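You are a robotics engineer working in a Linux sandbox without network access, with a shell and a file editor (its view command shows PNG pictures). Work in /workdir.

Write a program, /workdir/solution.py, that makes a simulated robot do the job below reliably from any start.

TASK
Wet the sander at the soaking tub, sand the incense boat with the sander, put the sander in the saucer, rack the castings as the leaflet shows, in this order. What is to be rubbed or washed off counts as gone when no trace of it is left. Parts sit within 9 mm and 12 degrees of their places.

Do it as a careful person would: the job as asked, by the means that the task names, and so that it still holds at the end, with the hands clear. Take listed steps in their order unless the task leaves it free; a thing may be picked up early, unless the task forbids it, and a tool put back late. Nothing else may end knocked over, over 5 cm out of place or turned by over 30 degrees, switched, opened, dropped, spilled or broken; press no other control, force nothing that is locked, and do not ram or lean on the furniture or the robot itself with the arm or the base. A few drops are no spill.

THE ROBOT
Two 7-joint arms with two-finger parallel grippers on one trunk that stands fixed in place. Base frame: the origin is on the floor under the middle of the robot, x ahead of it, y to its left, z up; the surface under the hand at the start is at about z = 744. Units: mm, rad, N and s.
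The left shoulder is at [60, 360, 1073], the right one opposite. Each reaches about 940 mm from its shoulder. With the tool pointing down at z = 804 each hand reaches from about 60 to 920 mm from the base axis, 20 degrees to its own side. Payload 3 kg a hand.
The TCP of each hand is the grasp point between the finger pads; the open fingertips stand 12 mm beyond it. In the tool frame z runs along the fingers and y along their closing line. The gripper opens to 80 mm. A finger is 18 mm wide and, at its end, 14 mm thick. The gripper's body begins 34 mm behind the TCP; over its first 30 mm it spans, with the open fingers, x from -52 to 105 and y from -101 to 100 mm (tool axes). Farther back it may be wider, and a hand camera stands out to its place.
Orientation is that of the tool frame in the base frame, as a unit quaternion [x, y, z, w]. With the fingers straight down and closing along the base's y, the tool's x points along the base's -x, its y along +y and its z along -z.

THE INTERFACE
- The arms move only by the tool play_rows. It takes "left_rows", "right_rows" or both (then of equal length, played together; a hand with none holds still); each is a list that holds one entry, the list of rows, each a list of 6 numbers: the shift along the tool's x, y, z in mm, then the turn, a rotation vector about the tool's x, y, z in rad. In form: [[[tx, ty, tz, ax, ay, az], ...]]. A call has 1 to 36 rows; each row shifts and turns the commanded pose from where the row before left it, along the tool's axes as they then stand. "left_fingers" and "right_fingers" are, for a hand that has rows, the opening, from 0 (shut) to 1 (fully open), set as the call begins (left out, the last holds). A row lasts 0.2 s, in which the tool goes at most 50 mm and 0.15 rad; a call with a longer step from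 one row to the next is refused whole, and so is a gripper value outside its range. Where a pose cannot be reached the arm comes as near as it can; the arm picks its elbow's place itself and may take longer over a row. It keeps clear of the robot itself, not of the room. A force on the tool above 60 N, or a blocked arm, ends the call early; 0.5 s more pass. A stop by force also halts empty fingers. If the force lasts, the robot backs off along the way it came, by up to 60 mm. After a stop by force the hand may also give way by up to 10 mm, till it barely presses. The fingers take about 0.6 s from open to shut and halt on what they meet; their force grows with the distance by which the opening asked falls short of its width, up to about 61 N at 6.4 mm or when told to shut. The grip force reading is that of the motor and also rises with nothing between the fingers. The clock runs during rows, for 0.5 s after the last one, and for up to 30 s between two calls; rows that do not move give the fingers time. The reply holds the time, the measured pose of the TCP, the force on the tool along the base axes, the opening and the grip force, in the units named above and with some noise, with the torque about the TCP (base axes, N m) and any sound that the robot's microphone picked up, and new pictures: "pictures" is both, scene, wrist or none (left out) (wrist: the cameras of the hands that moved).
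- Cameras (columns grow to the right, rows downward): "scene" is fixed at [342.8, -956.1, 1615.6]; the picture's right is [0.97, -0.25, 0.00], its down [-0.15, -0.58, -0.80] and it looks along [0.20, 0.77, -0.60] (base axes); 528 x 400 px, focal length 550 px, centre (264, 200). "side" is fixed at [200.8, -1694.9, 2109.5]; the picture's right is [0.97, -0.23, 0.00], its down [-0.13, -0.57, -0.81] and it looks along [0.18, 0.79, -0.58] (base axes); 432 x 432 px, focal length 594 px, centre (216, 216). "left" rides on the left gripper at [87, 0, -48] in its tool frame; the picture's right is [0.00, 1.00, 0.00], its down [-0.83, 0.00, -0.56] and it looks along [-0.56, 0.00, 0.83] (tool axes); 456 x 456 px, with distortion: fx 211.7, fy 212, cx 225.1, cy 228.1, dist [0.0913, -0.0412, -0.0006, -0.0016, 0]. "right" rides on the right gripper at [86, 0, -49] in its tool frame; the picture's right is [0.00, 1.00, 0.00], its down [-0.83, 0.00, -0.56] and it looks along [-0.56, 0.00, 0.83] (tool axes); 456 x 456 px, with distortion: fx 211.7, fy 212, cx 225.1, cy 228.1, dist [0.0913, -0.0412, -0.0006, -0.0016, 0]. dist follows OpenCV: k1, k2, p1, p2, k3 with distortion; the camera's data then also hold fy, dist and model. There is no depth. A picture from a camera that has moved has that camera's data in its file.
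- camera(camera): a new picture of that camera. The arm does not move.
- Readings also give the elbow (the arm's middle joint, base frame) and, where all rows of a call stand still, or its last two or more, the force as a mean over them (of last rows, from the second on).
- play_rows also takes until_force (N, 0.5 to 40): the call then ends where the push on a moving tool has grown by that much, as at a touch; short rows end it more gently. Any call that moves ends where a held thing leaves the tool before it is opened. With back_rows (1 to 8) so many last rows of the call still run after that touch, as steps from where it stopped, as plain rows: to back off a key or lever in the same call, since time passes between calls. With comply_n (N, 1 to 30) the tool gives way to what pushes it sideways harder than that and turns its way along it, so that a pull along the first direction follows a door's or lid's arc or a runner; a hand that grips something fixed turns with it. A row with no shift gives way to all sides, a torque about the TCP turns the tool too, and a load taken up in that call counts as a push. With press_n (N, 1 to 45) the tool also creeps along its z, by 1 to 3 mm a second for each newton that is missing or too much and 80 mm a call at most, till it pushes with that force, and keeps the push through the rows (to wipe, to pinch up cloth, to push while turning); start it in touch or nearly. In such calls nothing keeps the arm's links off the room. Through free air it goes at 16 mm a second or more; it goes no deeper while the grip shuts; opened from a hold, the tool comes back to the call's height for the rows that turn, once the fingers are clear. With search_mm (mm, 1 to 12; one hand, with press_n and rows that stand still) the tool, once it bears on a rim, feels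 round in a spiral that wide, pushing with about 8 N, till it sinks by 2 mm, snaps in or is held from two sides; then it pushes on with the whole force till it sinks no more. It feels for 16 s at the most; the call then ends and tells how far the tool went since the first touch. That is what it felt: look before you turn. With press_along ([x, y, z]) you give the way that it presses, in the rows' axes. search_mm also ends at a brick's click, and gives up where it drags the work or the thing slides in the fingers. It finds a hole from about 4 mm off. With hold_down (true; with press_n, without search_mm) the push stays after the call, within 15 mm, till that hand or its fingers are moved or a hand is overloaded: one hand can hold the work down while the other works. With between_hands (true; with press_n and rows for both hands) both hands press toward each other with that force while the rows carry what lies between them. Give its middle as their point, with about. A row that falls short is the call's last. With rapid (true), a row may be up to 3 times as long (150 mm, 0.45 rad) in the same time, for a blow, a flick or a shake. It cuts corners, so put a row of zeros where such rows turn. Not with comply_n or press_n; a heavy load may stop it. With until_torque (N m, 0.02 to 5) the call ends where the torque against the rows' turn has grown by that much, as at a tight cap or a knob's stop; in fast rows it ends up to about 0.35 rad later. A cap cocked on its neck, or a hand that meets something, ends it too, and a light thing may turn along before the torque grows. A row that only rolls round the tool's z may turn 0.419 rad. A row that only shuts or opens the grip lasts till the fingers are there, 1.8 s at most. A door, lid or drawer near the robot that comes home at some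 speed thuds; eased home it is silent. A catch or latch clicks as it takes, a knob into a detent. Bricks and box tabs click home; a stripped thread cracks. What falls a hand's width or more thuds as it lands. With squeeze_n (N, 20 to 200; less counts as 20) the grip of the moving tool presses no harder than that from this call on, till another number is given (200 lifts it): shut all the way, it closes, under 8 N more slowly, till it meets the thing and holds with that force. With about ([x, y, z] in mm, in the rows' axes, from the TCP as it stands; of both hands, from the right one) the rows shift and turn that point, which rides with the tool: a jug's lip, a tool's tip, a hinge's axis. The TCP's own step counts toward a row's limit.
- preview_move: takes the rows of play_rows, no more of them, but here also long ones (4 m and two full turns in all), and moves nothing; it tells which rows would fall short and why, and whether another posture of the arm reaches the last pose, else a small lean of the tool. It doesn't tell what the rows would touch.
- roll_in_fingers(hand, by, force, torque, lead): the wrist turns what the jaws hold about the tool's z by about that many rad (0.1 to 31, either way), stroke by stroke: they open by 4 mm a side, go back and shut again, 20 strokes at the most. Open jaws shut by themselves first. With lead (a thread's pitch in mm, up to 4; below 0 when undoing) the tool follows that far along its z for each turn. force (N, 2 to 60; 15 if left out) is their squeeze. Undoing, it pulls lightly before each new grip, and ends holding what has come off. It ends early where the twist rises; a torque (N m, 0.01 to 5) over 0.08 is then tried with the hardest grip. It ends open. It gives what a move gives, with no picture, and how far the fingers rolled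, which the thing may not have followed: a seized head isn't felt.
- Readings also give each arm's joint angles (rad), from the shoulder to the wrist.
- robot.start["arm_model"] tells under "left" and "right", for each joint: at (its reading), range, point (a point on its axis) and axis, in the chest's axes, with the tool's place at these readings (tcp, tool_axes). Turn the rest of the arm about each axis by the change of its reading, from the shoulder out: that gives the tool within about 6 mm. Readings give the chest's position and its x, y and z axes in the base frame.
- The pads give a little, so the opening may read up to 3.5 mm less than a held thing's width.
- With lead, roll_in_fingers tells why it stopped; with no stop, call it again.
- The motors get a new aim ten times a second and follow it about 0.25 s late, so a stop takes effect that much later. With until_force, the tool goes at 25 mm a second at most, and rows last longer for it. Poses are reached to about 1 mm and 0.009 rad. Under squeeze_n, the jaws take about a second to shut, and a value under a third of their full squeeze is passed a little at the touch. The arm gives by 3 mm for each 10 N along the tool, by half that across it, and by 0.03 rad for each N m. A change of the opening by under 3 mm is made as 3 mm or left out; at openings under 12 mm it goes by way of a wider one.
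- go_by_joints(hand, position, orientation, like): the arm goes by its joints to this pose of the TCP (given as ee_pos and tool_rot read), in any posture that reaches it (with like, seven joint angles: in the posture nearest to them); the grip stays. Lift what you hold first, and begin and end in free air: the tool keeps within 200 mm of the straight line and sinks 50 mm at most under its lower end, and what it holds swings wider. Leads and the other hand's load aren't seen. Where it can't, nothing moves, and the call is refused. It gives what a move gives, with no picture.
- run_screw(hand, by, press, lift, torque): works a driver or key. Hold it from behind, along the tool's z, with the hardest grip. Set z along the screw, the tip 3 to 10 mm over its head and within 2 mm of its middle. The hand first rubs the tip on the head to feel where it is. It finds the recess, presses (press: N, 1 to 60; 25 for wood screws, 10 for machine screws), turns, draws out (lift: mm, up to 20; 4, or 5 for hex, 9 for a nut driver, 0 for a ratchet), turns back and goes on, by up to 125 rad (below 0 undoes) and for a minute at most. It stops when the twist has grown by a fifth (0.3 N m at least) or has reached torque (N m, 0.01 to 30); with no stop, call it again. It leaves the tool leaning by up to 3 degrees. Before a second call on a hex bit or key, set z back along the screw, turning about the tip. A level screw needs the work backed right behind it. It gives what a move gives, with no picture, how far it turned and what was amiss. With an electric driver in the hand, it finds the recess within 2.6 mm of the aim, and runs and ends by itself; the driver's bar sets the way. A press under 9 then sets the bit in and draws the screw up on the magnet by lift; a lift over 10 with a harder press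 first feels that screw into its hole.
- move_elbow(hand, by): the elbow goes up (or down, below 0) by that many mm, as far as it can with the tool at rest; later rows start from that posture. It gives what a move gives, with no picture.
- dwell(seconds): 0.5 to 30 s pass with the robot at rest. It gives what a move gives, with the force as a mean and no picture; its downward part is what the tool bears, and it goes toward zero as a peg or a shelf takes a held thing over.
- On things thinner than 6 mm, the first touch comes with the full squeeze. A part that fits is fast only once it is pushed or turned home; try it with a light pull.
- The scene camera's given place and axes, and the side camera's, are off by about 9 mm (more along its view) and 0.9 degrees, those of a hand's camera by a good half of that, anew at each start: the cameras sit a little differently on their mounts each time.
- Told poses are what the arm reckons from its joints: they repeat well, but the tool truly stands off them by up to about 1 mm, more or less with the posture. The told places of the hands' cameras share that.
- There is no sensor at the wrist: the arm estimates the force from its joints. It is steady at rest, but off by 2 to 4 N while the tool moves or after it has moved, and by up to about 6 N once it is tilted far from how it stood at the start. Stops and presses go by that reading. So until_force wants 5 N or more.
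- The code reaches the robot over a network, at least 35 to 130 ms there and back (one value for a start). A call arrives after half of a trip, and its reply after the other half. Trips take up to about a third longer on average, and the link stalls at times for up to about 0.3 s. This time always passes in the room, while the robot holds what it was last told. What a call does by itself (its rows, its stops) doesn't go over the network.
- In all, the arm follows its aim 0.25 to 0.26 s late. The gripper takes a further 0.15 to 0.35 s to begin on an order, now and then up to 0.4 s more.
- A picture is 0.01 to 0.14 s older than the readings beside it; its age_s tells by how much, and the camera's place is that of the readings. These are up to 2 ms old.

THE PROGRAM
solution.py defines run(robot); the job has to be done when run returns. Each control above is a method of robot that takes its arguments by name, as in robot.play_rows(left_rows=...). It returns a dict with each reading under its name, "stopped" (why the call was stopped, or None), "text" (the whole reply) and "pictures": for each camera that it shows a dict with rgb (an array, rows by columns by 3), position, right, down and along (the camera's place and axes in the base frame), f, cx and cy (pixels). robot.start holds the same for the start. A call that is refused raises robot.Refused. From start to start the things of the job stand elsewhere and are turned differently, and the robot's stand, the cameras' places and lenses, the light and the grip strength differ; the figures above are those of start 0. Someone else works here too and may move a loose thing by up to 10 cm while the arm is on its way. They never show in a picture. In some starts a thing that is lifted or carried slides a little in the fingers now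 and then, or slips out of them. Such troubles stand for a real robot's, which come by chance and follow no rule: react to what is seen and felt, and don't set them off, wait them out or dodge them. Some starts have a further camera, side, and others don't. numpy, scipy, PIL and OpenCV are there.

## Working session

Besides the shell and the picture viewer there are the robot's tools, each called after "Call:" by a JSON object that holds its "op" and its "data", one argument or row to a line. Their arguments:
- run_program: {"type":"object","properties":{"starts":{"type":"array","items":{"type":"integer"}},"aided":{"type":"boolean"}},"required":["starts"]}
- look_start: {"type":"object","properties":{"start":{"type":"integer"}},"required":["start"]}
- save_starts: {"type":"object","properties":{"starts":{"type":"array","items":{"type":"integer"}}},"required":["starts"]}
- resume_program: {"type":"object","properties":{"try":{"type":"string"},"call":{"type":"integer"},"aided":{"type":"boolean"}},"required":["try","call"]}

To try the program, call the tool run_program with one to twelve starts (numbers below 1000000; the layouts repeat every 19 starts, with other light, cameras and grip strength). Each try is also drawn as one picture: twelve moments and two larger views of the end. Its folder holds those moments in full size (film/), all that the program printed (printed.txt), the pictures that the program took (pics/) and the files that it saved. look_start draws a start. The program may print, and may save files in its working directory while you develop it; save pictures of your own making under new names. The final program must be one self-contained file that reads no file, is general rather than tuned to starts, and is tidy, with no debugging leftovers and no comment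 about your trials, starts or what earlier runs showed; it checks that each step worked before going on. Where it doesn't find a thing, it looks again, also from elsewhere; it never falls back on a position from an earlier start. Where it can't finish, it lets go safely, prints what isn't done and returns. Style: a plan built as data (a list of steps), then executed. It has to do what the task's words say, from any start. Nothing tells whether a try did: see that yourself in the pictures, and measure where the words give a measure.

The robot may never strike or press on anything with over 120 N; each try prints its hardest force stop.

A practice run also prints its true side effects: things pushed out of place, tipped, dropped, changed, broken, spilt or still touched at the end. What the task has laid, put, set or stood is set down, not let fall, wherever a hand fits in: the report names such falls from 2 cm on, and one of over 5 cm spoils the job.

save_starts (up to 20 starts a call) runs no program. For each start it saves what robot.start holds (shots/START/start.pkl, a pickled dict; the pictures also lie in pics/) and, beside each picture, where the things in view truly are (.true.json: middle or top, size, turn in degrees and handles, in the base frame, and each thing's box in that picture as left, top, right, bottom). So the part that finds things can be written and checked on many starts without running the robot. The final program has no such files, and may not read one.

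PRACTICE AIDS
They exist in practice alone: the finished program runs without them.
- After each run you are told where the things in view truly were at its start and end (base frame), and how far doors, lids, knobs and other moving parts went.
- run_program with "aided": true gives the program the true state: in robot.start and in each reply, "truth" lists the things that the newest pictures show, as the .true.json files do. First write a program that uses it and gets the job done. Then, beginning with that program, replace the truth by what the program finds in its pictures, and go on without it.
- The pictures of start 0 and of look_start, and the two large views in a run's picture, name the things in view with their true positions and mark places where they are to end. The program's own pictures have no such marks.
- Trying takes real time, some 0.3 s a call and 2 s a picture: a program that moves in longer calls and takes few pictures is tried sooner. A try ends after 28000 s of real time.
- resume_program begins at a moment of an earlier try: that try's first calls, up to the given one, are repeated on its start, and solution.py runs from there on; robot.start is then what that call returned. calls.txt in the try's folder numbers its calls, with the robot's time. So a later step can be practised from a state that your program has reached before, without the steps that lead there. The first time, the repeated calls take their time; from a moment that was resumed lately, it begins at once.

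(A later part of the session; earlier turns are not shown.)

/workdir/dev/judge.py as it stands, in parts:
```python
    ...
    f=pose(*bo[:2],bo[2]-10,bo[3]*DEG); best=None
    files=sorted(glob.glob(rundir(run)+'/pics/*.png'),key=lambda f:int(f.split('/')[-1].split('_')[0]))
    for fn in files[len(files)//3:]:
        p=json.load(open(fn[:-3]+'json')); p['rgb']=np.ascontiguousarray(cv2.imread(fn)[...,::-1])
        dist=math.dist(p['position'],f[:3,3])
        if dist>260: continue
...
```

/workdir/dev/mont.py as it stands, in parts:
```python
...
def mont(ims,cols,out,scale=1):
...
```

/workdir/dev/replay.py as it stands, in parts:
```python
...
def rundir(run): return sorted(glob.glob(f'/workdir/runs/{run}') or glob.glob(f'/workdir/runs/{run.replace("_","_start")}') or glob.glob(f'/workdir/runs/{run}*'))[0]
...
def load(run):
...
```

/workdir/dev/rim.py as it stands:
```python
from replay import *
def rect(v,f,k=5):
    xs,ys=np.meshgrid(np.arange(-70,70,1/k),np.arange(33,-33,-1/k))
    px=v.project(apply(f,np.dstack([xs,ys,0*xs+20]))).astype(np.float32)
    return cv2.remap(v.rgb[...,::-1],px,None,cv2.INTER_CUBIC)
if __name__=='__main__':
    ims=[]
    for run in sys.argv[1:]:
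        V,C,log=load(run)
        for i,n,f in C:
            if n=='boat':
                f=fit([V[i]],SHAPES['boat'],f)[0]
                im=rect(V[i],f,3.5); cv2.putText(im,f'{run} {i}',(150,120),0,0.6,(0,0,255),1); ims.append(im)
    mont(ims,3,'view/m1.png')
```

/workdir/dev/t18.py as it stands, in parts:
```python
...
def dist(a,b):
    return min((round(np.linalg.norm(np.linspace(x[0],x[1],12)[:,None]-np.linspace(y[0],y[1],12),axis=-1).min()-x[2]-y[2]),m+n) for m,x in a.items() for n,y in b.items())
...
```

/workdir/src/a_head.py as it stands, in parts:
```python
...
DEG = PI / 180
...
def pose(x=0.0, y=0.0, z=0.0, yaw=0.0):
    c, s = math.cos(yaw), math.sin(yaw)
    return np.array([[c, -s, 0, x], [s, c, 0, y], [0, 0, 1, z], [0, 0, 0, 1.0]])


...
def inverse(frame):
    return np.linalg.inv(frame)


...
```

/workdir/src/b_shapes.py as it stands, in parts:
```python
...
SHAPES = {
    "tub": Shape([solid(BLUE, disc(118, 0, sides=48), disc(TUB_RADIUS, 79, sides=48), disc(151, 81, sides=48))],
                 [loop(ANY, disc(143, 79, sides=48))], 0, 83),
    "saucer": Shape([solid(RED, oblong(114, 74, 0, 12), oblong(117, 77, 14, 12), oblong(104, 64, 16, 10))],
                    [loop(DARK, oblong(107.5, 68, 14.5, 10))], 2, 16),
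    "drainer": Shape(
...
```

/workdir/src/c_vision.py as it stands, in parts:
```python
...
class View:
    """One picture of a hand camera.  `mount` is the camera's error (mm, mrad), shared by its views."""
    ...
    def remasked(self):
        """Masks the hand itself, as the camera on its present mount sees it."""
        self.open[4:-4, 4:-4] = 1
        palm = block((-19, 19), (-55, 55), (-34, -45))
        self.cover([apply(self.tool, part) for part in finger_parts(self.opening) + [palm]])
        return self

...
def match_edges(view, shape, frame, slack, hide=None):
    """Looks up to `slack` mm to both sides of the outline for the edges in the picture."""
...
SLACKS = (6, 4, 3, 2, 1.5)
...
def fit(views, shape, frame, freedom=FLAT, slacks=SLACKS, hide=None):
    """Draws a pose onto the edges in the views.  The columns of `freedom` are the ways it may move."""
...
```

View /workdir/view/m1.png

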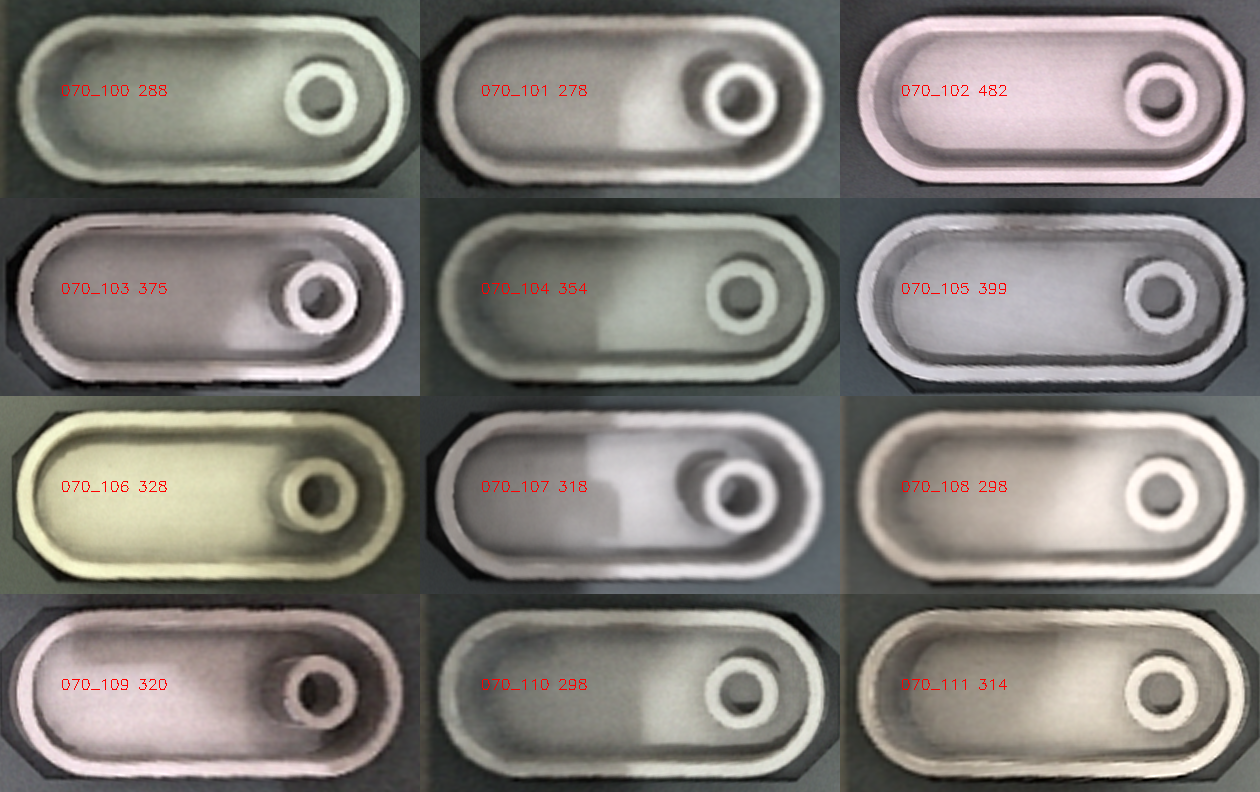

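View /workdir/view/m2.png

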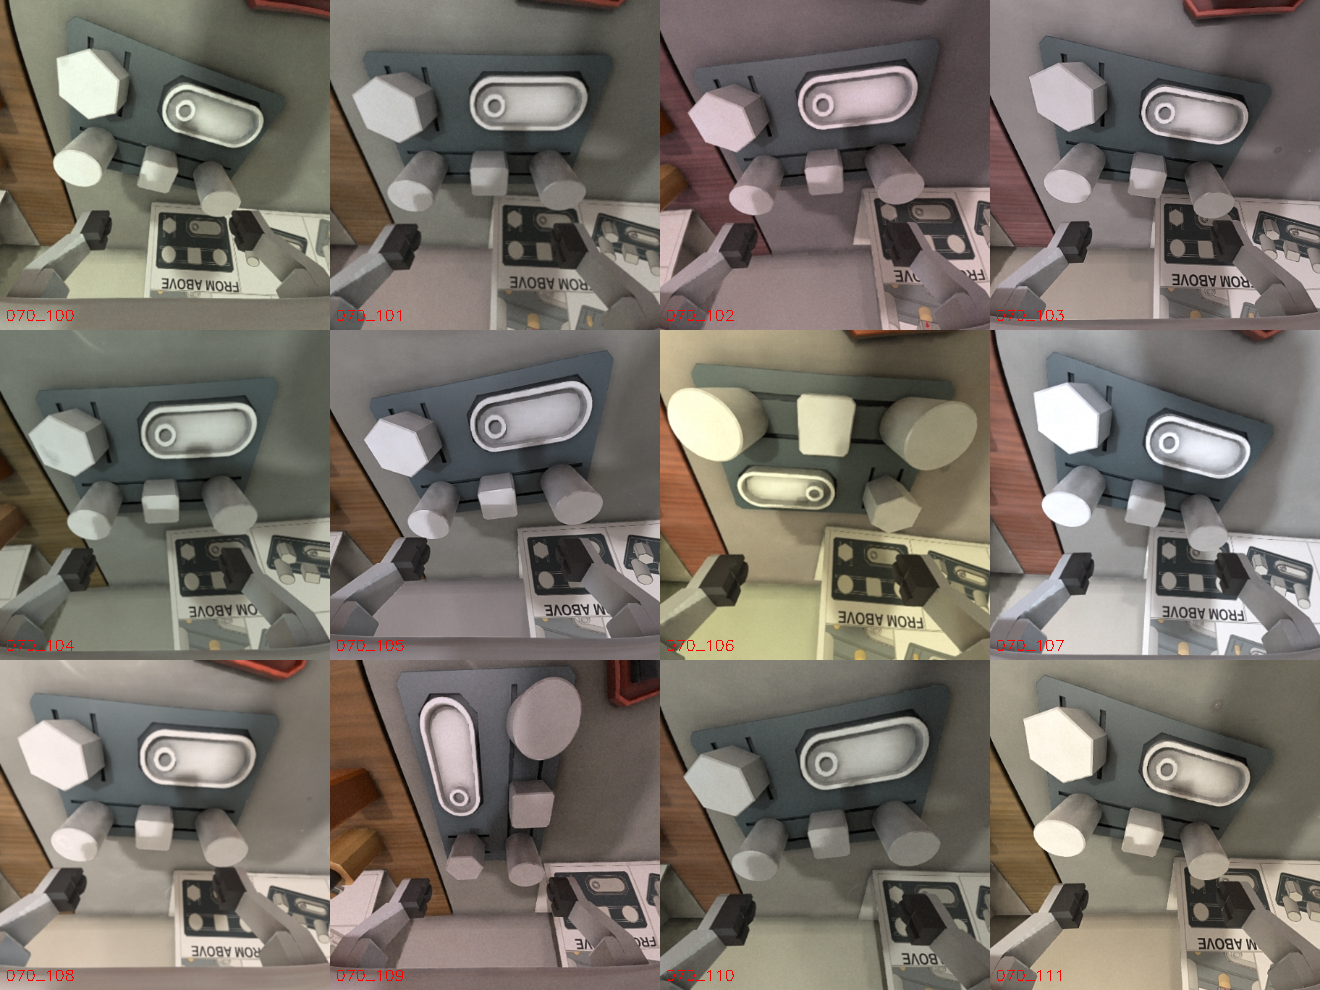

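Call:
{"op": "run_program", "data": {
  "starts": [112,113,114,115,116,117,118,4813,27092,150377,603218,911554]
}}

```text
start 112: the program ran to its end; ended at 882 s after 337 calls; force stops 0; side effects: none; picture: runs/071_start112/film.png
truly, at the start (base frame, mm): sander middle [532.0, -105.0, 753.0], turned -92.0 degrees; soaking tub middle [570.0, 232.0, 775.0], turned 9.0 degrees; incense boat middle [647.0, -13.0, 743.0], turned -50.0 degrees; saucer top [552.0, -235.0, 737.0], turned 107.0 degrees; peg drainer middle [730.0, -268.0, 769.0], turned -73.0 degrees; taper pot middle [529.0, 163.0, 771.0], turned 9.0 degrees; taper pot middle [639.0, 191.0, 771.0], turned 9.0 degrees; cube pot middle [611.0, 301.0, 759.0], turned 9.0 degrees; six-sided pot middle [501.0, 272.0, 764.0], turned 9.0 degrees; saucer middle [552.0, -235.0, 741.0], turned -73.0 degrees; liner flask middle [732.0, -512.0, 787.0], turned -80.0 degrees; soap pump middle [827.0, -536.0, 795.0], turned -80.0 degrees
truly, at the end (base frame, mm): sander middle [553.0, -238.0, 757.0], turned -74.0 degrees; soaking tub middle [570.0, 232.0, 775.0], turned 9.0 degrees; incense boat middle [677.0, -237.0, 756.0], turned -73.0 degrees; saucer top [553.0, -235.0, 737.0], turned 107.0 degrees; peg drainer middle [730.0, -268.0, 769.0], turned -73.0 degrees; taper pot middle [800.0, -338.0, 785.0], turned 97.0 degrees; taper pot middle [750.0, -169.0, 785.0], turned -17.0 degrees; cube pot middle [776.0, -254.0, 773.0], turned 17.0 degrees; six-sided pot middle [716.0, -364.0, 778.0], turned -133.0 degrees
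The job is done.

start 113: the program ran to its end; ended at 960 s after 396 calls; force stops 0; side effects: none; picture: runs/071_start113/film.png
truly, at the start (base frame, mm): sander middle [510.0, -230.0, 754.0], turned 41.0 degrees; soaking tub middle [679.0, -38.0, 775.0], turned 74.0 degrees; incense boat middle [695.0, -320.0, 744.0], turned 176.0 degrees; saucer top [481.0, -351.0, 737.0], turned 64.0 degrees; peg drainer middle [618.0, -522.0, 770.0], turned -106.0 degrees; taper pot middle [724.0, -104.0, 772.0], turned 74.0 degrees; taper pot middle [745.0, 7.0, 772.0], turned 74.0 degrees; cube pot middle [634.0, 28.0, 760.0], turned 74.0 degrees; six-sided pot middle [613.0, -83.0, 765.0], turned 74.0 degrees; saucer middle [481.0, -351.0, 742.0], turned -116.0 degrees
truly, at the end (base frame, mm): sander middle [479.0, -351.0, 758.0], turned 64.0 degrees; soaking tub middle [679.0, -38.0, 775.0], turned 74.0 degrees; incense boat middle [592.0, -466.0, 757.0], turned -107.0 degrees; saucer top [481.0, -352.0, 737.0], turned 65.0 degrees; peg drainer middle [618.0, -522.0, 770.0], turned -106.0 degrees; taper pot middle [688.0, -449.0, 786.0], turned 2.0 degrees; taper pot middle [639.0, -620.0, 786.0], turned -53.0 degrees; cube pot middle [664.0, -536.0, 774.0], turned -15.0 degrees; six-sided pot middle [554.0, -596.0, 779.0], turned 14.0 degrees; saucer middle [481.0, -352.0, 742.0], turned -115.0 degrees
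rack the cube pot: the right hand fell short: stopped in row 9 (right hand): the held thing left the tool; the commanded pose is now the measured one
The job is done.

start 114: the program ran to its end; ended at 939 s after 377 calls; force stops 0; side effects: none; picture: runs/071_start114/film.png
truly, at the start (base frame, mm): sander middle [524.0, 30.0, 764.0], turned 71.0 degrees; soaking tub middle [572.0, 300.0, 786.0], turned 105.0 degrees; incense boat middle [634.0, 92.0, 754.0], turned 9.0 degrees; saucer top [539.0, -162.0, 748.0], turned 110.0 degrees; peg drainer middle [733.0, -136.0, 780.0], turned -83.0 degrees; taper pot middle [644.0, 266.0, 782.0], turned 105.0 degrees; taper pot middle [606.0, 373.0, 782.0], turned 105.0 degrees; cube pot middle [499.0, 334.0, 770.0], turned 105.0 degrees; six-sided pot middle [538.0, 228.0, 775.0], turned 105.0 degrees; saucer middle [539.0, -162.0, 752.0], turned -70.0 degrees; liner flask middle [734.0, -426.0, 798.0], turned -79.0 degrees; soap pump middle [830.0, -448.0, 806.0], turned -79.0 degrees; soap holder middle [643.0, -506.0, 756.0], turned -79.0 degrees; dispenser sleeve middle [751.0, -510.0, 787.0], turned -79.0 degrees; pump stand middle [840.0, -446.0, 783.0], turned -79.0 degrees
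truly, at the end (base frame, mm): sander middle [540.0, -164.0, 768.0], turned 110.0 degrees; soaking tub middle [572.0, 300.0, 786.0], turned 105.0 degrees; incense boat middle [689.0, -98.0, 767.0], turned -83.0 degrees; saucer top [539.0, -162.0, 748.0], turned 110.0 degrees; peg drainer middle [735.0, -139.0, 780.0], turned -83.0 degrees; taper pot middle [791.0, -221.0, 796.0], turned 43.0 degrees; taper pot middle [770.0, -46.0, 796.0], turned 38.0 degrees; cube pot middle [781.0, -133.0, 784.0], turned -84.0 degrees; six-sided pot middle [705.0, -232.0, 789.0], turned 37.0 degrees
sand the incense boat: the left hand met something on its way down to the boat
The job is done.

start 115: the program ran to its end; ended at 901 s after 353 calls; force stops 0; side effects: none; picture: runs/071_start115/film.png
truly, at the start (base frame, mm): sander middle [493.0, -41.0, 764.0], turned 56.0 degrees; soaking tub middle [569.0, 205.0, 786.0], turned 92.0 degrees; incense boat middle [624.0, -93.0, 754.0], turned -26.0 degrees; saucer top [479.0, -272.0, 748.0], turned 89.0 degrees; peg drainer middle [668.0, -370.0, 780.0], turned 2.0 degrees; taper pot middle [632.0, 155.0, 782.0], turned 92.0 degrees; taper pot middle [619.0, 267.0, 782.0], turned 92.0 degrees; cube pot middle [507.0, 254.0, 770.0], turned 92.0 degrees; six-sided pot middle [520.0, 142.0, 775.0], turned 92.0 degrees; saucer middle [479.0, -272.0, 752.0], turned -91.0 degrees; liner flask middle [616.0, -552.0, 798.0], turned -88.0 degrees; drainer leaflet middle [862.0, -40.0, 877.0], turned -85.0 degrees; soap pump middle [707.0, -590.0, 806.0], turned -88.0 degrees
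truly, at the end (base frame, mm): sander middle [479.0, -273.0, 768.0], turned 89.0 degrees; soaking tub middle [569.0, 205.0, 786.0], turned 92.0 degrees; incense boat middle [626.0, -413.0, 767.0], turned 2.0 degrees; saucer top [479.0, -272.0, 748.0], turned 89.0 degrees; peg drainer middle [668.0, -370.0, 780.0], turned 2.0 degrees; taper pot middle [756.0, -320.0, 796.0], turned 17.0 degrees; taper pot middle [579.0, -325.0, 796.0], turned 110.0 degrees; cube pot middle [667.0, -323.0, 784.0], turned -89.0 degrees; six-sided pot middle [757.0, -409.0, 789.0], turned 121.0 degrees; saucer middle [479.0, -272.0, 752.0], turned -91.0 degrees; soap holder middle [513.0, -615.0, 756.0], turned -88.0 degrees
The job is done.

start 116: the program ran to its end; ended at 961 s after 387 calls; force stops 0; side effects: none; picture: runs/071_start116/film.png
truly, at the start (base frame, mm): sander middle [552.0, 19.0, 766.0], turned 152.0 degrees; soaking tub middle [626.0, 256.0, 787.0], turned 100.0 degrees; incense boat middle [762.0, 40.0, 756.0], turned -122.0 degrees; saucer top [561.0, -114.0, 749.0], turned -97.0 degrees; peg drainer middle [760.0, -237.0, 782.0], turned -88.0 degrees; taper pot middle [695.0, 215.0, 784.0], turned 100.0 degrees; taper pot middle [666.0, 325.0, 784.0], turned 100.0 degrees; cube pot middle [557.0, 297.0, 772.0], turned 100.0 degrees; six-sided pot middle [585.0, 187.0, 777.0], turned 100.0 degrees; saucer middle [561.0, -114.0, 754.0], turned 83.0 degrees
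truly, at the end (base frame, mm): sander middle [562.0, -113.0, 770.0], turned -98.0 degrees; soaking tub middle [626.0, 256.0, 787.0], turned 100.0 degrees; incense boat middle [717.0, -193.0, 769.0], turned -88.0 degrees; saucer top [563.0, -114.0, 749.0], turned -97.0 degrees; peg drainer middle [760.0, -237.0, 782.0], turned -88.0 degrees; taper pot middle [810.0, -323.0, 798.0], turned 38.0 degrees; taper pot middle [805.0, -148.0, 798.0], turned 92.0 degrees; cube pot middle [807.0, -236.0, 786.0], turned -89.0 degrees; six-sided pot middle [720.0, -326.0, 791.0], turned 33.0 degrees
The job is done.

start 117: the program ran to its end; ended at 1271 s after 519 calls; force stops 0; side effects: none; picture: runs/071_start117/film.png
truly, at the start (base frame, mm): sander middle [635.0, -34.0, 751.0], turned 174.0 degrees; soaking tub middle [730.0, 202.0, 773.0], turned 99.0 degrees; incense boat middle [807.0, -55.0, 741.0], turned 34.0 degrees; saucer top [646.0, -235.0, 735.0], turned 86.0 degrees; peg drainer middle [833.0, -339.0, 767.0], turned -91.0 degrees; taper pot middle [799.0, 161.0, 769.0], turned 99.0 degrees; taper pot middle [772.0, 271.0, 769.0], turned 99.0 degrees; cube pot middle [662.0, 244.0, 757.0], turned 99.0 degrees; six-sided pot middle [689.0, 134.0, 762.0], turned 99.0 degrees; saucer middle [646.0, -235.0, 739.0], turned -94.0 degrees
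truly, at the end (base frame, mm): sander middle [648.0, -235.0, 755.0], turned 86.0 degrees; soaking tub middle [730.0, 202.0, 773.0], turned 99.0 degrees; incense boat middle [793.0, -292.0, 754.0], turned -91.0 degrees; saucer top [648.0, -235.0, 735.0], turned 86.0 degrees; peg drainer middle [833.0, -339.0, 767.0], turned -91.0 degrees; taper pot middle [881.0, -428.0, 783.0], turned 87.0 degrees; taper pot middle [881.0, -252.0, 783.0], turned 3.0 degrees; cube pot middle [880.0, -339.0, 771.0], turned -1.0 degrees; six-sided pot middle [790.0, -427.0, 776.0], turned 29.0 degrees
rack a taper pot: the right hand fell short: stopped in row 4 (right hand): the held thing left the tool; the commanded pose is now the measured one
rack the other taper pot: the left hand fell short: stopped in row 5 (left hand): the held thing left the tool; the commanded pose is now the measured one
rack the cube pot: the right hand fell short: stopped in row 7 (right hand): the held thing left the tool; the commanded pose is now the measured one
The job is done.

start 118: the program ran to its end; ended at 944 s after 377 calls; force stops 0; side effects: none; picture: runs/071_start118/film.png
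truly, at the start (base frame, mm): sander middle [488.0, -177.0, 765.0], turned -151.0 degrees; soaking tub middle [616.0, 29.0, 786.0], turned 80.0 degrees; incense boat middle [610.0, -226.0, 755.0], turned 136.0 degrees; saucer top [379.0, -380.0, 748.0], turned 85.0 degrees; peg drainer middle [580.0, -460.0, 781.0], turned -107.0 degrees; taper pot middle [667.0, -33.0, 783.0], turned 80.0 degrees; taper pot middle [677.0, 80.0, 783.0], turned 80.0 degrees; cube pot middle [565.0, 90.0, 771.0], turned 80.0 degrees; six-sided pot middle [555.0, -23.0, 776.0], turned 80.0 degrees; liner flask middle [472.0, -688.0, 799.0], turned -102.0 degrees; soap pump middle [552.0, -745.0, 807.0], turned -102.0 degrees; saucer middle [379.0, -380.0, 753.0], turned -95.0 degrees; pump stand middle [561.0, -747.0, 784.0], turned -102.0 degrees; dispenser sleeve middle [454.0, -771.0, 787.0], turned -102.0 degrees
truly, at the end (base frame, mm): sander middle [380.0, -381.0, 769.0], turned -95.0 degrees; soaking tub middle [616.0, 29.0, 786.0], turned 80.0 degrees; incense boat middle [554.0, -404.0, 768.0], turned -107.0 degrees; saucer top [379.0, -380.0, 748.0], turned 85.0 degrees; peg drainer middle [580.0, -460.0, 781.0], turned -107.0 degrees; taper pot middle [599.0, -558.0, 797.0], turned 43.0 degrees; taper pot middle [651.0, -389.0, 797.0], turned 60.0 degrees; cube pot middle [625.0, -474.0, 785.0], turned 164.0 degrees; six-sided pot middle [513.0, -532.0, 790.0], turned 132.0 degrees; saucer middle [379.0, -380.0, 753.0], turned -95.0 degrees; liner flask middle [472.0, -688.0, 799.0], turned -102.0 degrees
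rack the cube pot: the right hand did not close on the cube pot as it should
The job is done.

start 4813: the program ran to its end; ended at 963 s after 374 calls; force stops 0; side effects: none; picture: runs/071_start4813/film.png
truly, at the start (base frame, mm): sander middle [595.0, 23.0, 769.0], turned 112.0 degrees; soaking tub middle [540.0, 289.0, 790.0], turned 99.0 degrees; incense boat middle [723.0, 54.0, 759.0], turned -98.0 degrees; saucer top [548.0, -144.0, 752.0], turned 101.0 degrees; peg drainer middle [727.0, -172.0, 785.0], turned -75.0 degrees; taper pot middle [608.0, 247.0, 787.0], turned 99.0 degrees; taper pot middle [582.0, 357.0, 787.0], turned 99.0 degrees; cube pot middle [472.0, 331.0, 775.0], turned 99.0 degrees; six-sided pot middle [498.0, 221.0, 780.0], turned 99.0 degrees; saucer middle [548.0, -144.0, 757.0], turned -79.0 degrees; liner flask middle [719.0, -437.0, 803.0], turned -78.0 degrees; soap pump middle [815.0, -458.0, 811.0], turned -78.0 degrees; drainer leaflet middle [897.0, 94.0, 881.0], turned -78.0 degrees; pump stand middle [825.0, -456.0, 788.0], turned -78.0 degrees
truly, at the end (base frame, mm): sander middle [550.0, -146.0, 773.0], turned 101.0 degrees; soaking tub middle [540.0, 289.0, 790.0], turned 99.0 degrees; incense boat middle [675.0, -140.0, 772.0], turned -74.0 degrees; saucer top [549.0, -144.0, 752.0], turned 101.0 degrees; peg drainer middle [727.0, -172.0, 785.0], turned -75.0 degrees; taper pot middle [795.0, -243.0, 801.0], turned 63.0 degrees; taper pot middle [749.0, -75.0, 801.0], turned -7.0 degrees; cube pot middle [773.0, -160.0, 789.0], turned 15.0 degrees; six-sided pot middle [710.0, -268.0, 794.0], turned 45.0 degrees
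The job is done.

start 27092: the program ran to its end; ended at 1001 s after 403 calls; force stops 0; side effects: none; picture: runs/071_start27092/film.png
truly, at the start (base frame, mm): sander middle [532.0, -105.0, 753.0], turned -92.0 degrees; soaking tub middle [570.0, 232.0, 775.0], turned 9.0 degrees; incense boat middle [647.0, -13.0, 743.0], turned -50.0 degrees; saucer top [552.0, -235.0, 737.0], turned 107.0 degrees; peg drainer middle [730.0, -268.0, 769.0], turned -73.0 degrees; taper pot middle [529.0, 163.0, 771.0], turned 9.0 degrees; taper pot middle [639.0, 191.0, 771.0], turned 9.0 degrees; cube pot middle [611.0, 301.0, 759.0], turned 9.0 degrees; six-sided pot middle [501.0, 272.0, 764.0], turned 9.0 degrees; saucer middle [552.0, -235.0, 741.0], turned -73.0 degrees; liner flask middle [732.0, -512.0, 787.0], turned -80.0 degrees; soap pump middle [827.0, -536.0, 795.0], turned -80.0 degrees; pump stand middle [837.0, -535.0, 772.0], turned -80.0 degrees
truly, at the end (base frame, mm): sander middle [552.0, -236.0, 757.0], turned -73.0 degrees; soaking tub middle [570.0, 232.0, 775.0], turned 9.0 degrees; incense boat middle [677.0, -237.0, 756.0], turned -73.0 degrees; saucer top [552.0, -235.0, 737.0], turned 107.0 degrees; peg drainer middle [729.0, -268.0, 769.0], turned -73.0 degrees; taper pot middle [799.0, -339.0, 785.0], turned 99.0 degrees; taper pot middle [751.0, -174.0, 785.0], turned -46.0 degrees; cube pot middle [774.0, -255.0, 773.0], turned 17.0 degrees; six-sided pot middle [714.0, -364.0, 778.0], turned -132.0 degrees
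rack a taper pot: the right hand fell short: stopped in row 5 (right hand): the held thing left the tool; the commanded pose is now the measured one
rack a taper pot: the right hand fell short: stopped in row 12 (right hand): the held thing left the tool; the commanded pose is now the measured one
The job is done.

start 150377: the program ran to its end; ended at 892 s after 347 calls; force stops 0; side effects: none; picture: runs/071_start150377/film.png
truly, at the start (base frame, mm): sander middle [508.0, -144.0, 762.0], turned 38.0 degrees; soaking tub middle [613.0, 164.0, 783.0], turned 88.0 degrees; incense boat middle [685.0, -87.0, 752.0], turned 162.0 degrees; saucer top [508.0, -269.0, 745.0], turned 96.0 degrees; peg drainer middle [665.0, -338.0, 778.0], turned 89.0 degrees; taper pot middle [672.0, 110.0, 780.0], turned 88.0 degrees; taper pot middle [667.0, 223.0, 780.0], turned 88.0 degrees; cube pot middle [554.0, 218.0, 768.0], turned 88.0 degrees; six-sided pot middle [558.0, 105.0, 773.0], turned 88.0 degrees; saucer middle [508.0, -269.0, 750.0], turned -84.0 degrees; liner flask middle [630.0, -587.0, 796.0], turned -92.0 degrees; soap pump middle [719.0, -631.0, 804.0], turned -92.0 degrees; drainer leaflet middle [914.0, -129.0, 874.0], turned -96.0 degrees
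truly, at the end (base frame, mm): sander middle [507.0, -270.0, 766.0], turned 96.0 degrees; soaking tub middle [613.0, 164.0, 783.0], turned 88.0 degrees; incense boat middle [704.0, -384.0, 765.0], turned 88.0 degrees; saucer top [508.0, -269.0, 745.0], turned 96.0 degrees; peg drainer middle [664.0, -338.0, 778.0], turned 89.0 degrees; taper pot middle [620.0, -248.0, 794.0], turned 4.0 degrees; taper pot middle [616.0, -426.0, 794.0], turned 2.0 degrees; cube pot middle [617.0, -334.0, 782.0], turned -5.0 degrees; six-sided pot middle [709.0, -251.0, 787.0], turned 29.0 degrees; saucer middle [508.0, -269.0, 750.0], turned -84.0 degrees
rack the cube pot: the cube pot met something on its way down
The job is done.

start 603218: the program ran to its end; ended at 987 s after 393 calls; force stops 0; side effects: none; picture: runs/071_start603218/film.png
truly, at the start (base frame, mm): sander middle [595.0, 23.0, 769.0], turned 112.0 degrees; soaking tub middle [540.0, 289.0, 790.0], turned 99.0 degrees; incense boat middle [723.0, 54.0, 759.0], turned -98.0 degrees; saucer top [548.0, -144.0, 752.0], turned 101.0 degrees; peg drainer middle [727.0, -172.0, 785.0], turned -75.0 degrees; taper pot middle [608.0, 247.0, 787.0], turned 99.0 degrees; taper pot middle [582.0, 357.0, 787.0], turned 99.0 degrees; cube pot middle [472.0, 331.0, 775.0], turned 99.0 degrees; six-sided pot middle [498.0, 221.0, 780.0], turned 99.0 degrees; saucer middle [548.0, -144.0, 757.0], turned -79.0 degrees; liner flask middle [719.0, -437.0, 803.0], turned -78.0 degrees; soap pump middle [815.0, -458.0, 811.0], turned -78.0 degrees; pump stand middle [825.0, -456.0, 788.0], turned -78.0 degrees; drainer leaflet middle [897.0, 94.0, 881.0], turned -78.0 degrees; dispenser sleeve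 middle [736.0, -520.0, 791.0], turned -78.0 degrees
truly, at the end (base frame, mm): sander middle [549.0, -145.0, 773.0], turned 101.0 degrees; soaking tub middle [540.0, 289.0, 790.0], turned 99.0 degrees; incense boat middle [675.0, -139.0, 772.0], turned -75.0 degrees; saucer top [549.0, -144.0, 752.0], turned 101.0 degrees; peg drainer middle [727.0, -172.0, 785.0], turned -75.0 degrees; taper pot middle [795.0, -244.0, 801.0], turned -66.0 degrees; taper pot middle [748.0, -75.0, 801.0], turned 30.0 degrees; cube pot middle [773.0, -159.0, 789.0], turned 15.0 degrees; six-sided pot middle [710.0, -267.0, 794.0], turned 45.0 degrees
The job is done.

start 911554: the program ran to its end; ended at 865 s after 327 calls; force stops 0; side effects: none; picture: runs/071_start911554/film.png
truly, at the start (base frame, mm): sander middle [473.0, -95.0, 750.0], turned 178.0 degrees; soaking tub middle [526.0, 217.0, 772.0], turned 105.0 degrees; incense boat middle [584.0, -40.0, 740.0], turned 57.0 degrees; saucer top [521.0, -339.0, 734.0], turned 99.0 degrees; peg drainer middle [680.0, -251.0, 766.0], turned -71.0 degrees; taper pot middle [598.0, 183.0, 768.0], turned 105.0 degrees; taper pot middle [559.0, 290.0, 768.0], turned 105.0 degrees; cube pot middle [453.0, 251.0, 756.0], turned 105.0 degrees; six-sided pot middle [492.0, 145.0, 761.0], turned 105.0 degrees; saucer middle [521.0, -339.0, 738.0], turned -81.0 degrees; liner flask middle [707.0, -517.0, 784.0], turned -77.0 degrees; drainer leaflet middle [854.0, 50.0, 863.0], turned -74.0 degrees; soap pump middle [804.0, -536.0, 792.0], turned -77.0 degrees
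truly, at the end (base frame, mm): sander middle [522.0, -340.0, 754.0], turned 99.0 degrees; soaking tub middle [526.0, 217.0, 772.0], turned 105.0 degrees; incense boat middle [627.0, -220.0, 753.0], turned -71.0 degrees; saucer top [521.0, -339.0, 734.0], turned 99.0 degrees; peg drainer middle [680.0, -251.0, 766.0], turned -71.0 degrees; taper pot middle [754.0, -317.0, 782.0], turned 72.0 degrees; taper pot middle [699.0, -151.0, 782.0], turned 87.0 degrees; cube pot middle [725.0, -236.0, 770.0], turned 19.0 degrees; six-sided pot middle [671.0, -348.0, 775.0], turned 49.0 degrees; saucer middle [521.0, -339.0, 738.0], turned -81.0 degrees
The job is done.
```

```bash
cd /workdir; export OMP_NUM_THREADS=1 OPENBLAS_NUM_THREADS=1; cat > dev/end071.txt <<'E'
071_112 553 -238 757 -74  553 -235 737 107  730 -268 769 -73  677 -237 756 -73  800 -338 785 0  750 -169 785 0  776 -254 773 17  716 -364 778 -133
071_113 479 -351 758 64  481 -352 737 65  618 -522 770 -106  592 -466 757 -107  688 -449 786 0  639 -620 786 0  664 -536 774 -15  554 -596 779 14
071_114 540 -164 768 110  539 -162 748 110  735 -139 780 -83  689 -98 767 -83  791 -221 796 0  770 -46 796 0  781 -133 784 -84  705 -232 789 37
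071_115 479 -273 768 89  479 -272 748 89  668 -370 780 2  626 -413 767 2  756 -320 796 0  579 -325 796 0  667 -323 784 -89  757 -409 789 121
071_116 562 -113 770 -98  563 -114 749 -97  760 -237 782 -88  717 -193 769 -88  810 -323 798 0  805 -148 798 0  807 -236 786 -89  720 -326 791 33
071_117 648 -235 755 86  648 -235 735 86  833 -339 767 -91  793 -292 754 -91  881 -428 783 0  881 -252 783 0  880 -339 771 -1  790 -427 776 29
071_118 380 -381 769 -95  379 -380 748 85  580 -460 781 -107  554 -404 768 -107  599 -558 797 0  651 -389 797 0  625 -474 785 164  513 -532 790 132
071_4813 550 -146 773 101  549 -144 752 101  727 -172 785 -75  675 -140 772 -74  795 -243 801 0  749 -75 801 0  773 -160 789 15  710 -268 794 45
071_27092 552 -236 757 -73  552 -235 737 107  729 -268 769 -73  677 -237 756 -73  799 -339 785 0  751 -174 785 0  774 -255 773 17  714 -364 778 -132
071_150377 507 -270 766 96  508 -269 745 96  664 -338 778 89  704 -384 765 88  620 -248 794 0  616 -426 794 0  617 -334 782 -5  709 -251 787 29
071_603218 549 -145 773 101  549 -144 752 101  727 -172 785 -75  675 -139 772 -75  795 -244 801 0  748 -75 801 0  773 -159 789 15  710 -267 794 45
071_911554 522 -340 754 99  521 -339 734 99  680 -251 766 -71  627 -220 753 -71  754 -317 782 0  699 -151 782 0  725 -236 770 19  671 -348 775 49
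E
python3 dev/judge.py dev/end071.txt && echo ok
cmp solution.py runs/071_start911554/solution.py && cmp solution.py runs/070_start100/solution.py && echo "same file"; grep -c -E 'development only|pickle|open\(' solution.py
P="runs/070_*/printed.txt runs/071_*/printed.txt"
for k in 'left the tool' 'met something' 'did not close' 'out of reach' 'Not sure' 'Not done' 'clings' 'The job is done'; do echo "$k: $(cat $P | grep -c "$k") times in $(grep -l "$k" $P | wc -l) tries"; done
```

```text
071_112 mm [3.  0.5 1.4 0.8 1.1 0.6] deg [-1.  0.  0.  0.] OK
071_113 mm [2.3 2.  1.5 0.5 1.3 1.2] deg [-1. -1.  1.  0.] OK
071_114 mm [2.3 1.6 0.9 1.4 0.7 1.1] deg [ 0.  0. -1.  0.] OK
071_115 mm [1.1 2.1 1.2 1.7 0.6 0.4] deg [ 0.  0. -1. -1.] OK
071_116 mm [1.5 0.6 1.2 0.3 0.6 1.2] deg [-1.  0. -1.  1.] OK
071_117 mm [0.5 1.4 0.6 2.6 0.8 0.9] deg [0. 0. 0. 0.] OK
071_118 mm [1.5 0.9 0.7 0.2 0.3 1.1] deg [ 0.  0.  1. -1.] OK
071_4813 mm [2.3 1.1 0.6 1.8 0.6 0.8] deg [0. 1. 0. 0.] OK
071_27092 mm [1.1 1.5 4.8 0.9 0.7 0.7] deg [0. 0. 0. 1.] OK
071_150377 mm [1.5 1.2 1.  1.9 3.2 1.5] deg [ 0. -1. -4.  0.] OK
071_603218 mm [1.1 0.4 1.6 0.9 1.  1.2] deg [0. 0. 0. 0.] OK
071_911554 mm [1.5 2.2 3.5 2.1 0.6 2.1] deg [0. 0. 0. 0.] OK
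ok
same file
0
left the tool: 23 times in 9 tries
met something: 4 times in 4 tries
did not close: 2 times in 2 tries
out of reach: 1 times in 1 tries
Not sure: 0 times in 0 tries
Not done: 0 times in 0 tries
clings: 0 times in 0 tries
The job is done: 24 times in 24 tries
```

View /workdir/view/m1.png

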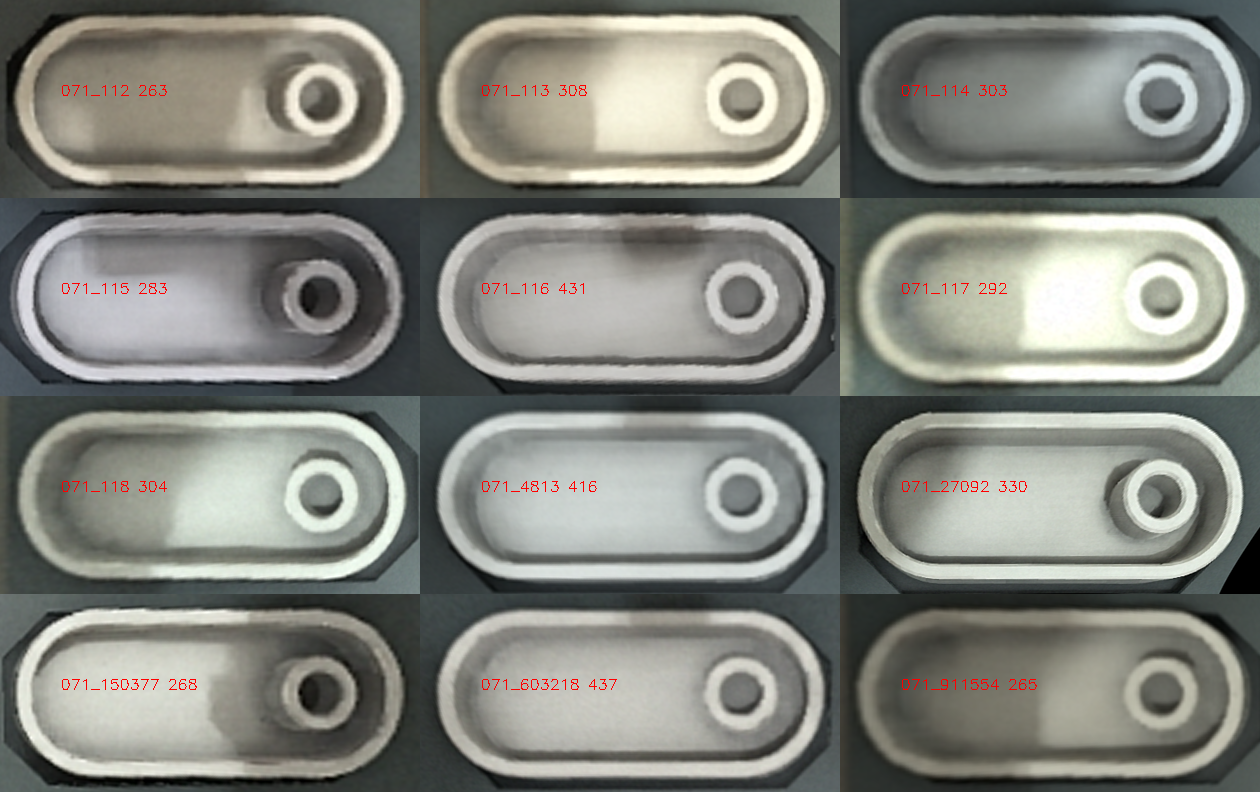

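View /workdir/view/m2.png

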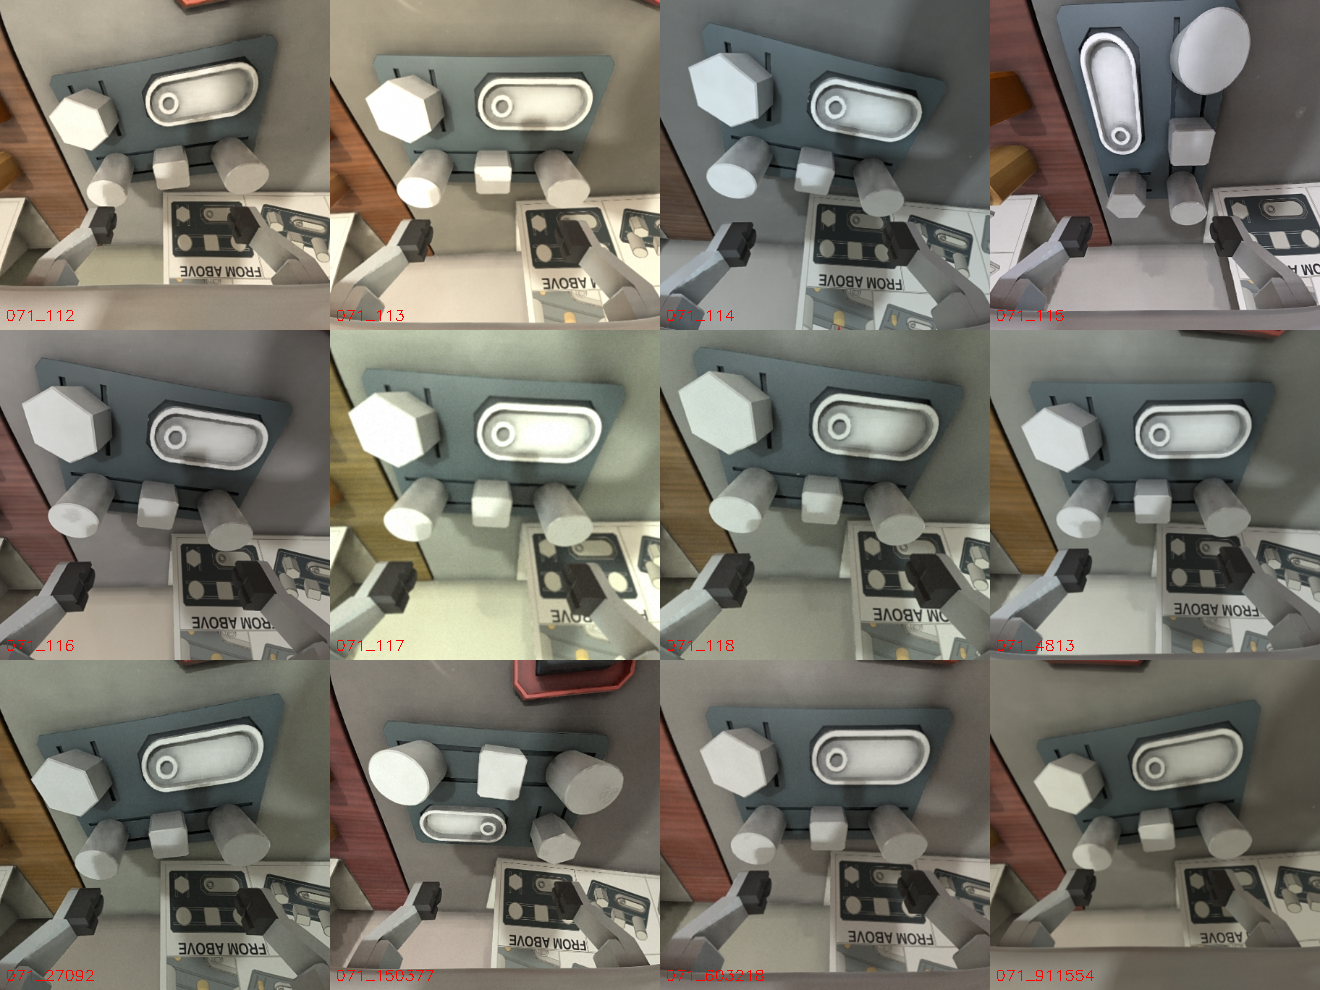

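```bash
cd /workdir; export OMP_NUM_THREADS=1 OPENBLAS_NUM_THREADS=1; cat > dev/t32.py <<'E'
from rim import *
ims=[]
for line in open('dev/end071.txt'):
    run,*v=line.split()
    if run not in('071_116','071_4813','071_603218'): continue
    bo=np.array(v,float).reshape(-1,4)[3]; f=pose(*bo[:2],bo[2]-10,bo[3]*DEG); got=[]
    files=sorted(glob.glob(rundir(run)+'/pics/*.png'),key=lambda f:int(f.split('/')[-1].split('_')[0]))
    for fn in files[len(files)//3:]:
        p=json.load(open(fn[:-3]+'json')); p['rgb']=np.ascontiguousarray(cv2.imread(fn)[...,::-1])
        if math.dist(p['position'],f[:3,3])>260: continue
        vw=View(p,np.zeros(6),np.eye(4),80); vw.tool=vw.told@inverse(np.array([[0,-.826,-.563,87],[1,0,0,0],[0,-.563,.826,-48],[0,0,0,1]])); vw.remasked()
        g,s=max((fit([vw],SHAPES['boat'],pose(dx,dy)@f,np.diag([30,30,10,.02,.02,.5]),(9,7)+SLACKS) for dx in(-6,0,6) for dy in(-6,0,6)),key=lambda r:r[1])
        m=match_edges(vw,SHAPES['boat'],g,1.5)
        if m and m.share>.9 and s>.7:
            im=rect(vw,g,3); cv2.putText(im,run+' '+fn.split('/')[-1][:3],(60,95),0,0.5,(0,0,255),1); got.append(im)
    ims+=[got[0],got[min(1,len(got)-1)],got[-1]]
mont(ims,3,'view/m3.png')
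E
python3 dev/t32.py && echo ok
```

```text
ok
```

View /workdir/view/m3.png

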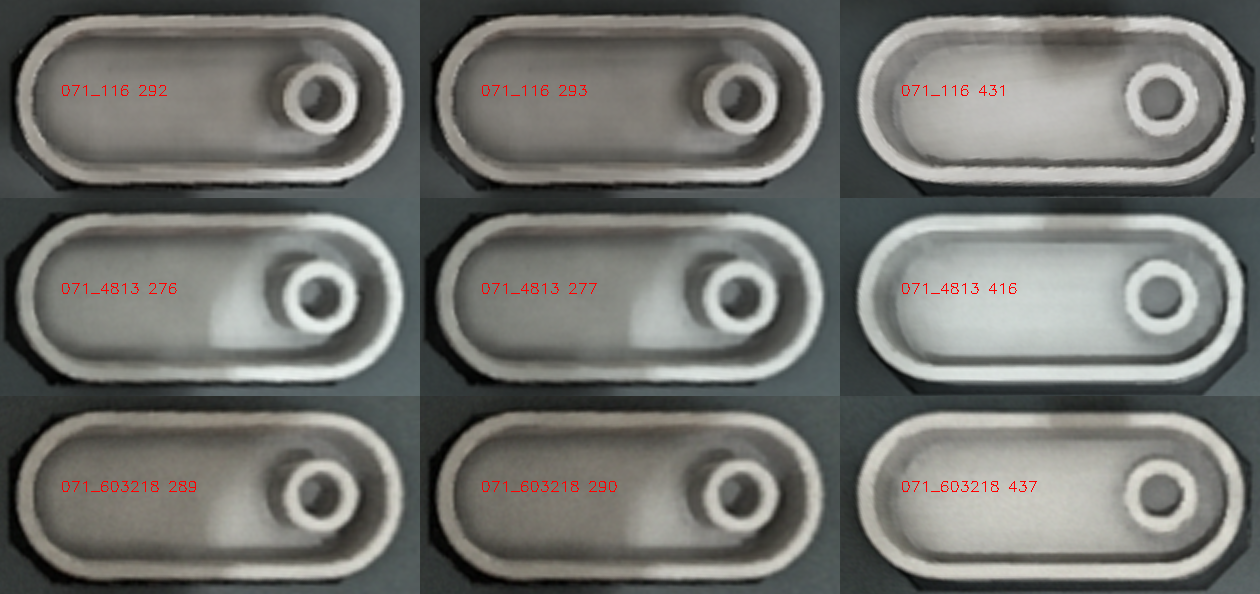

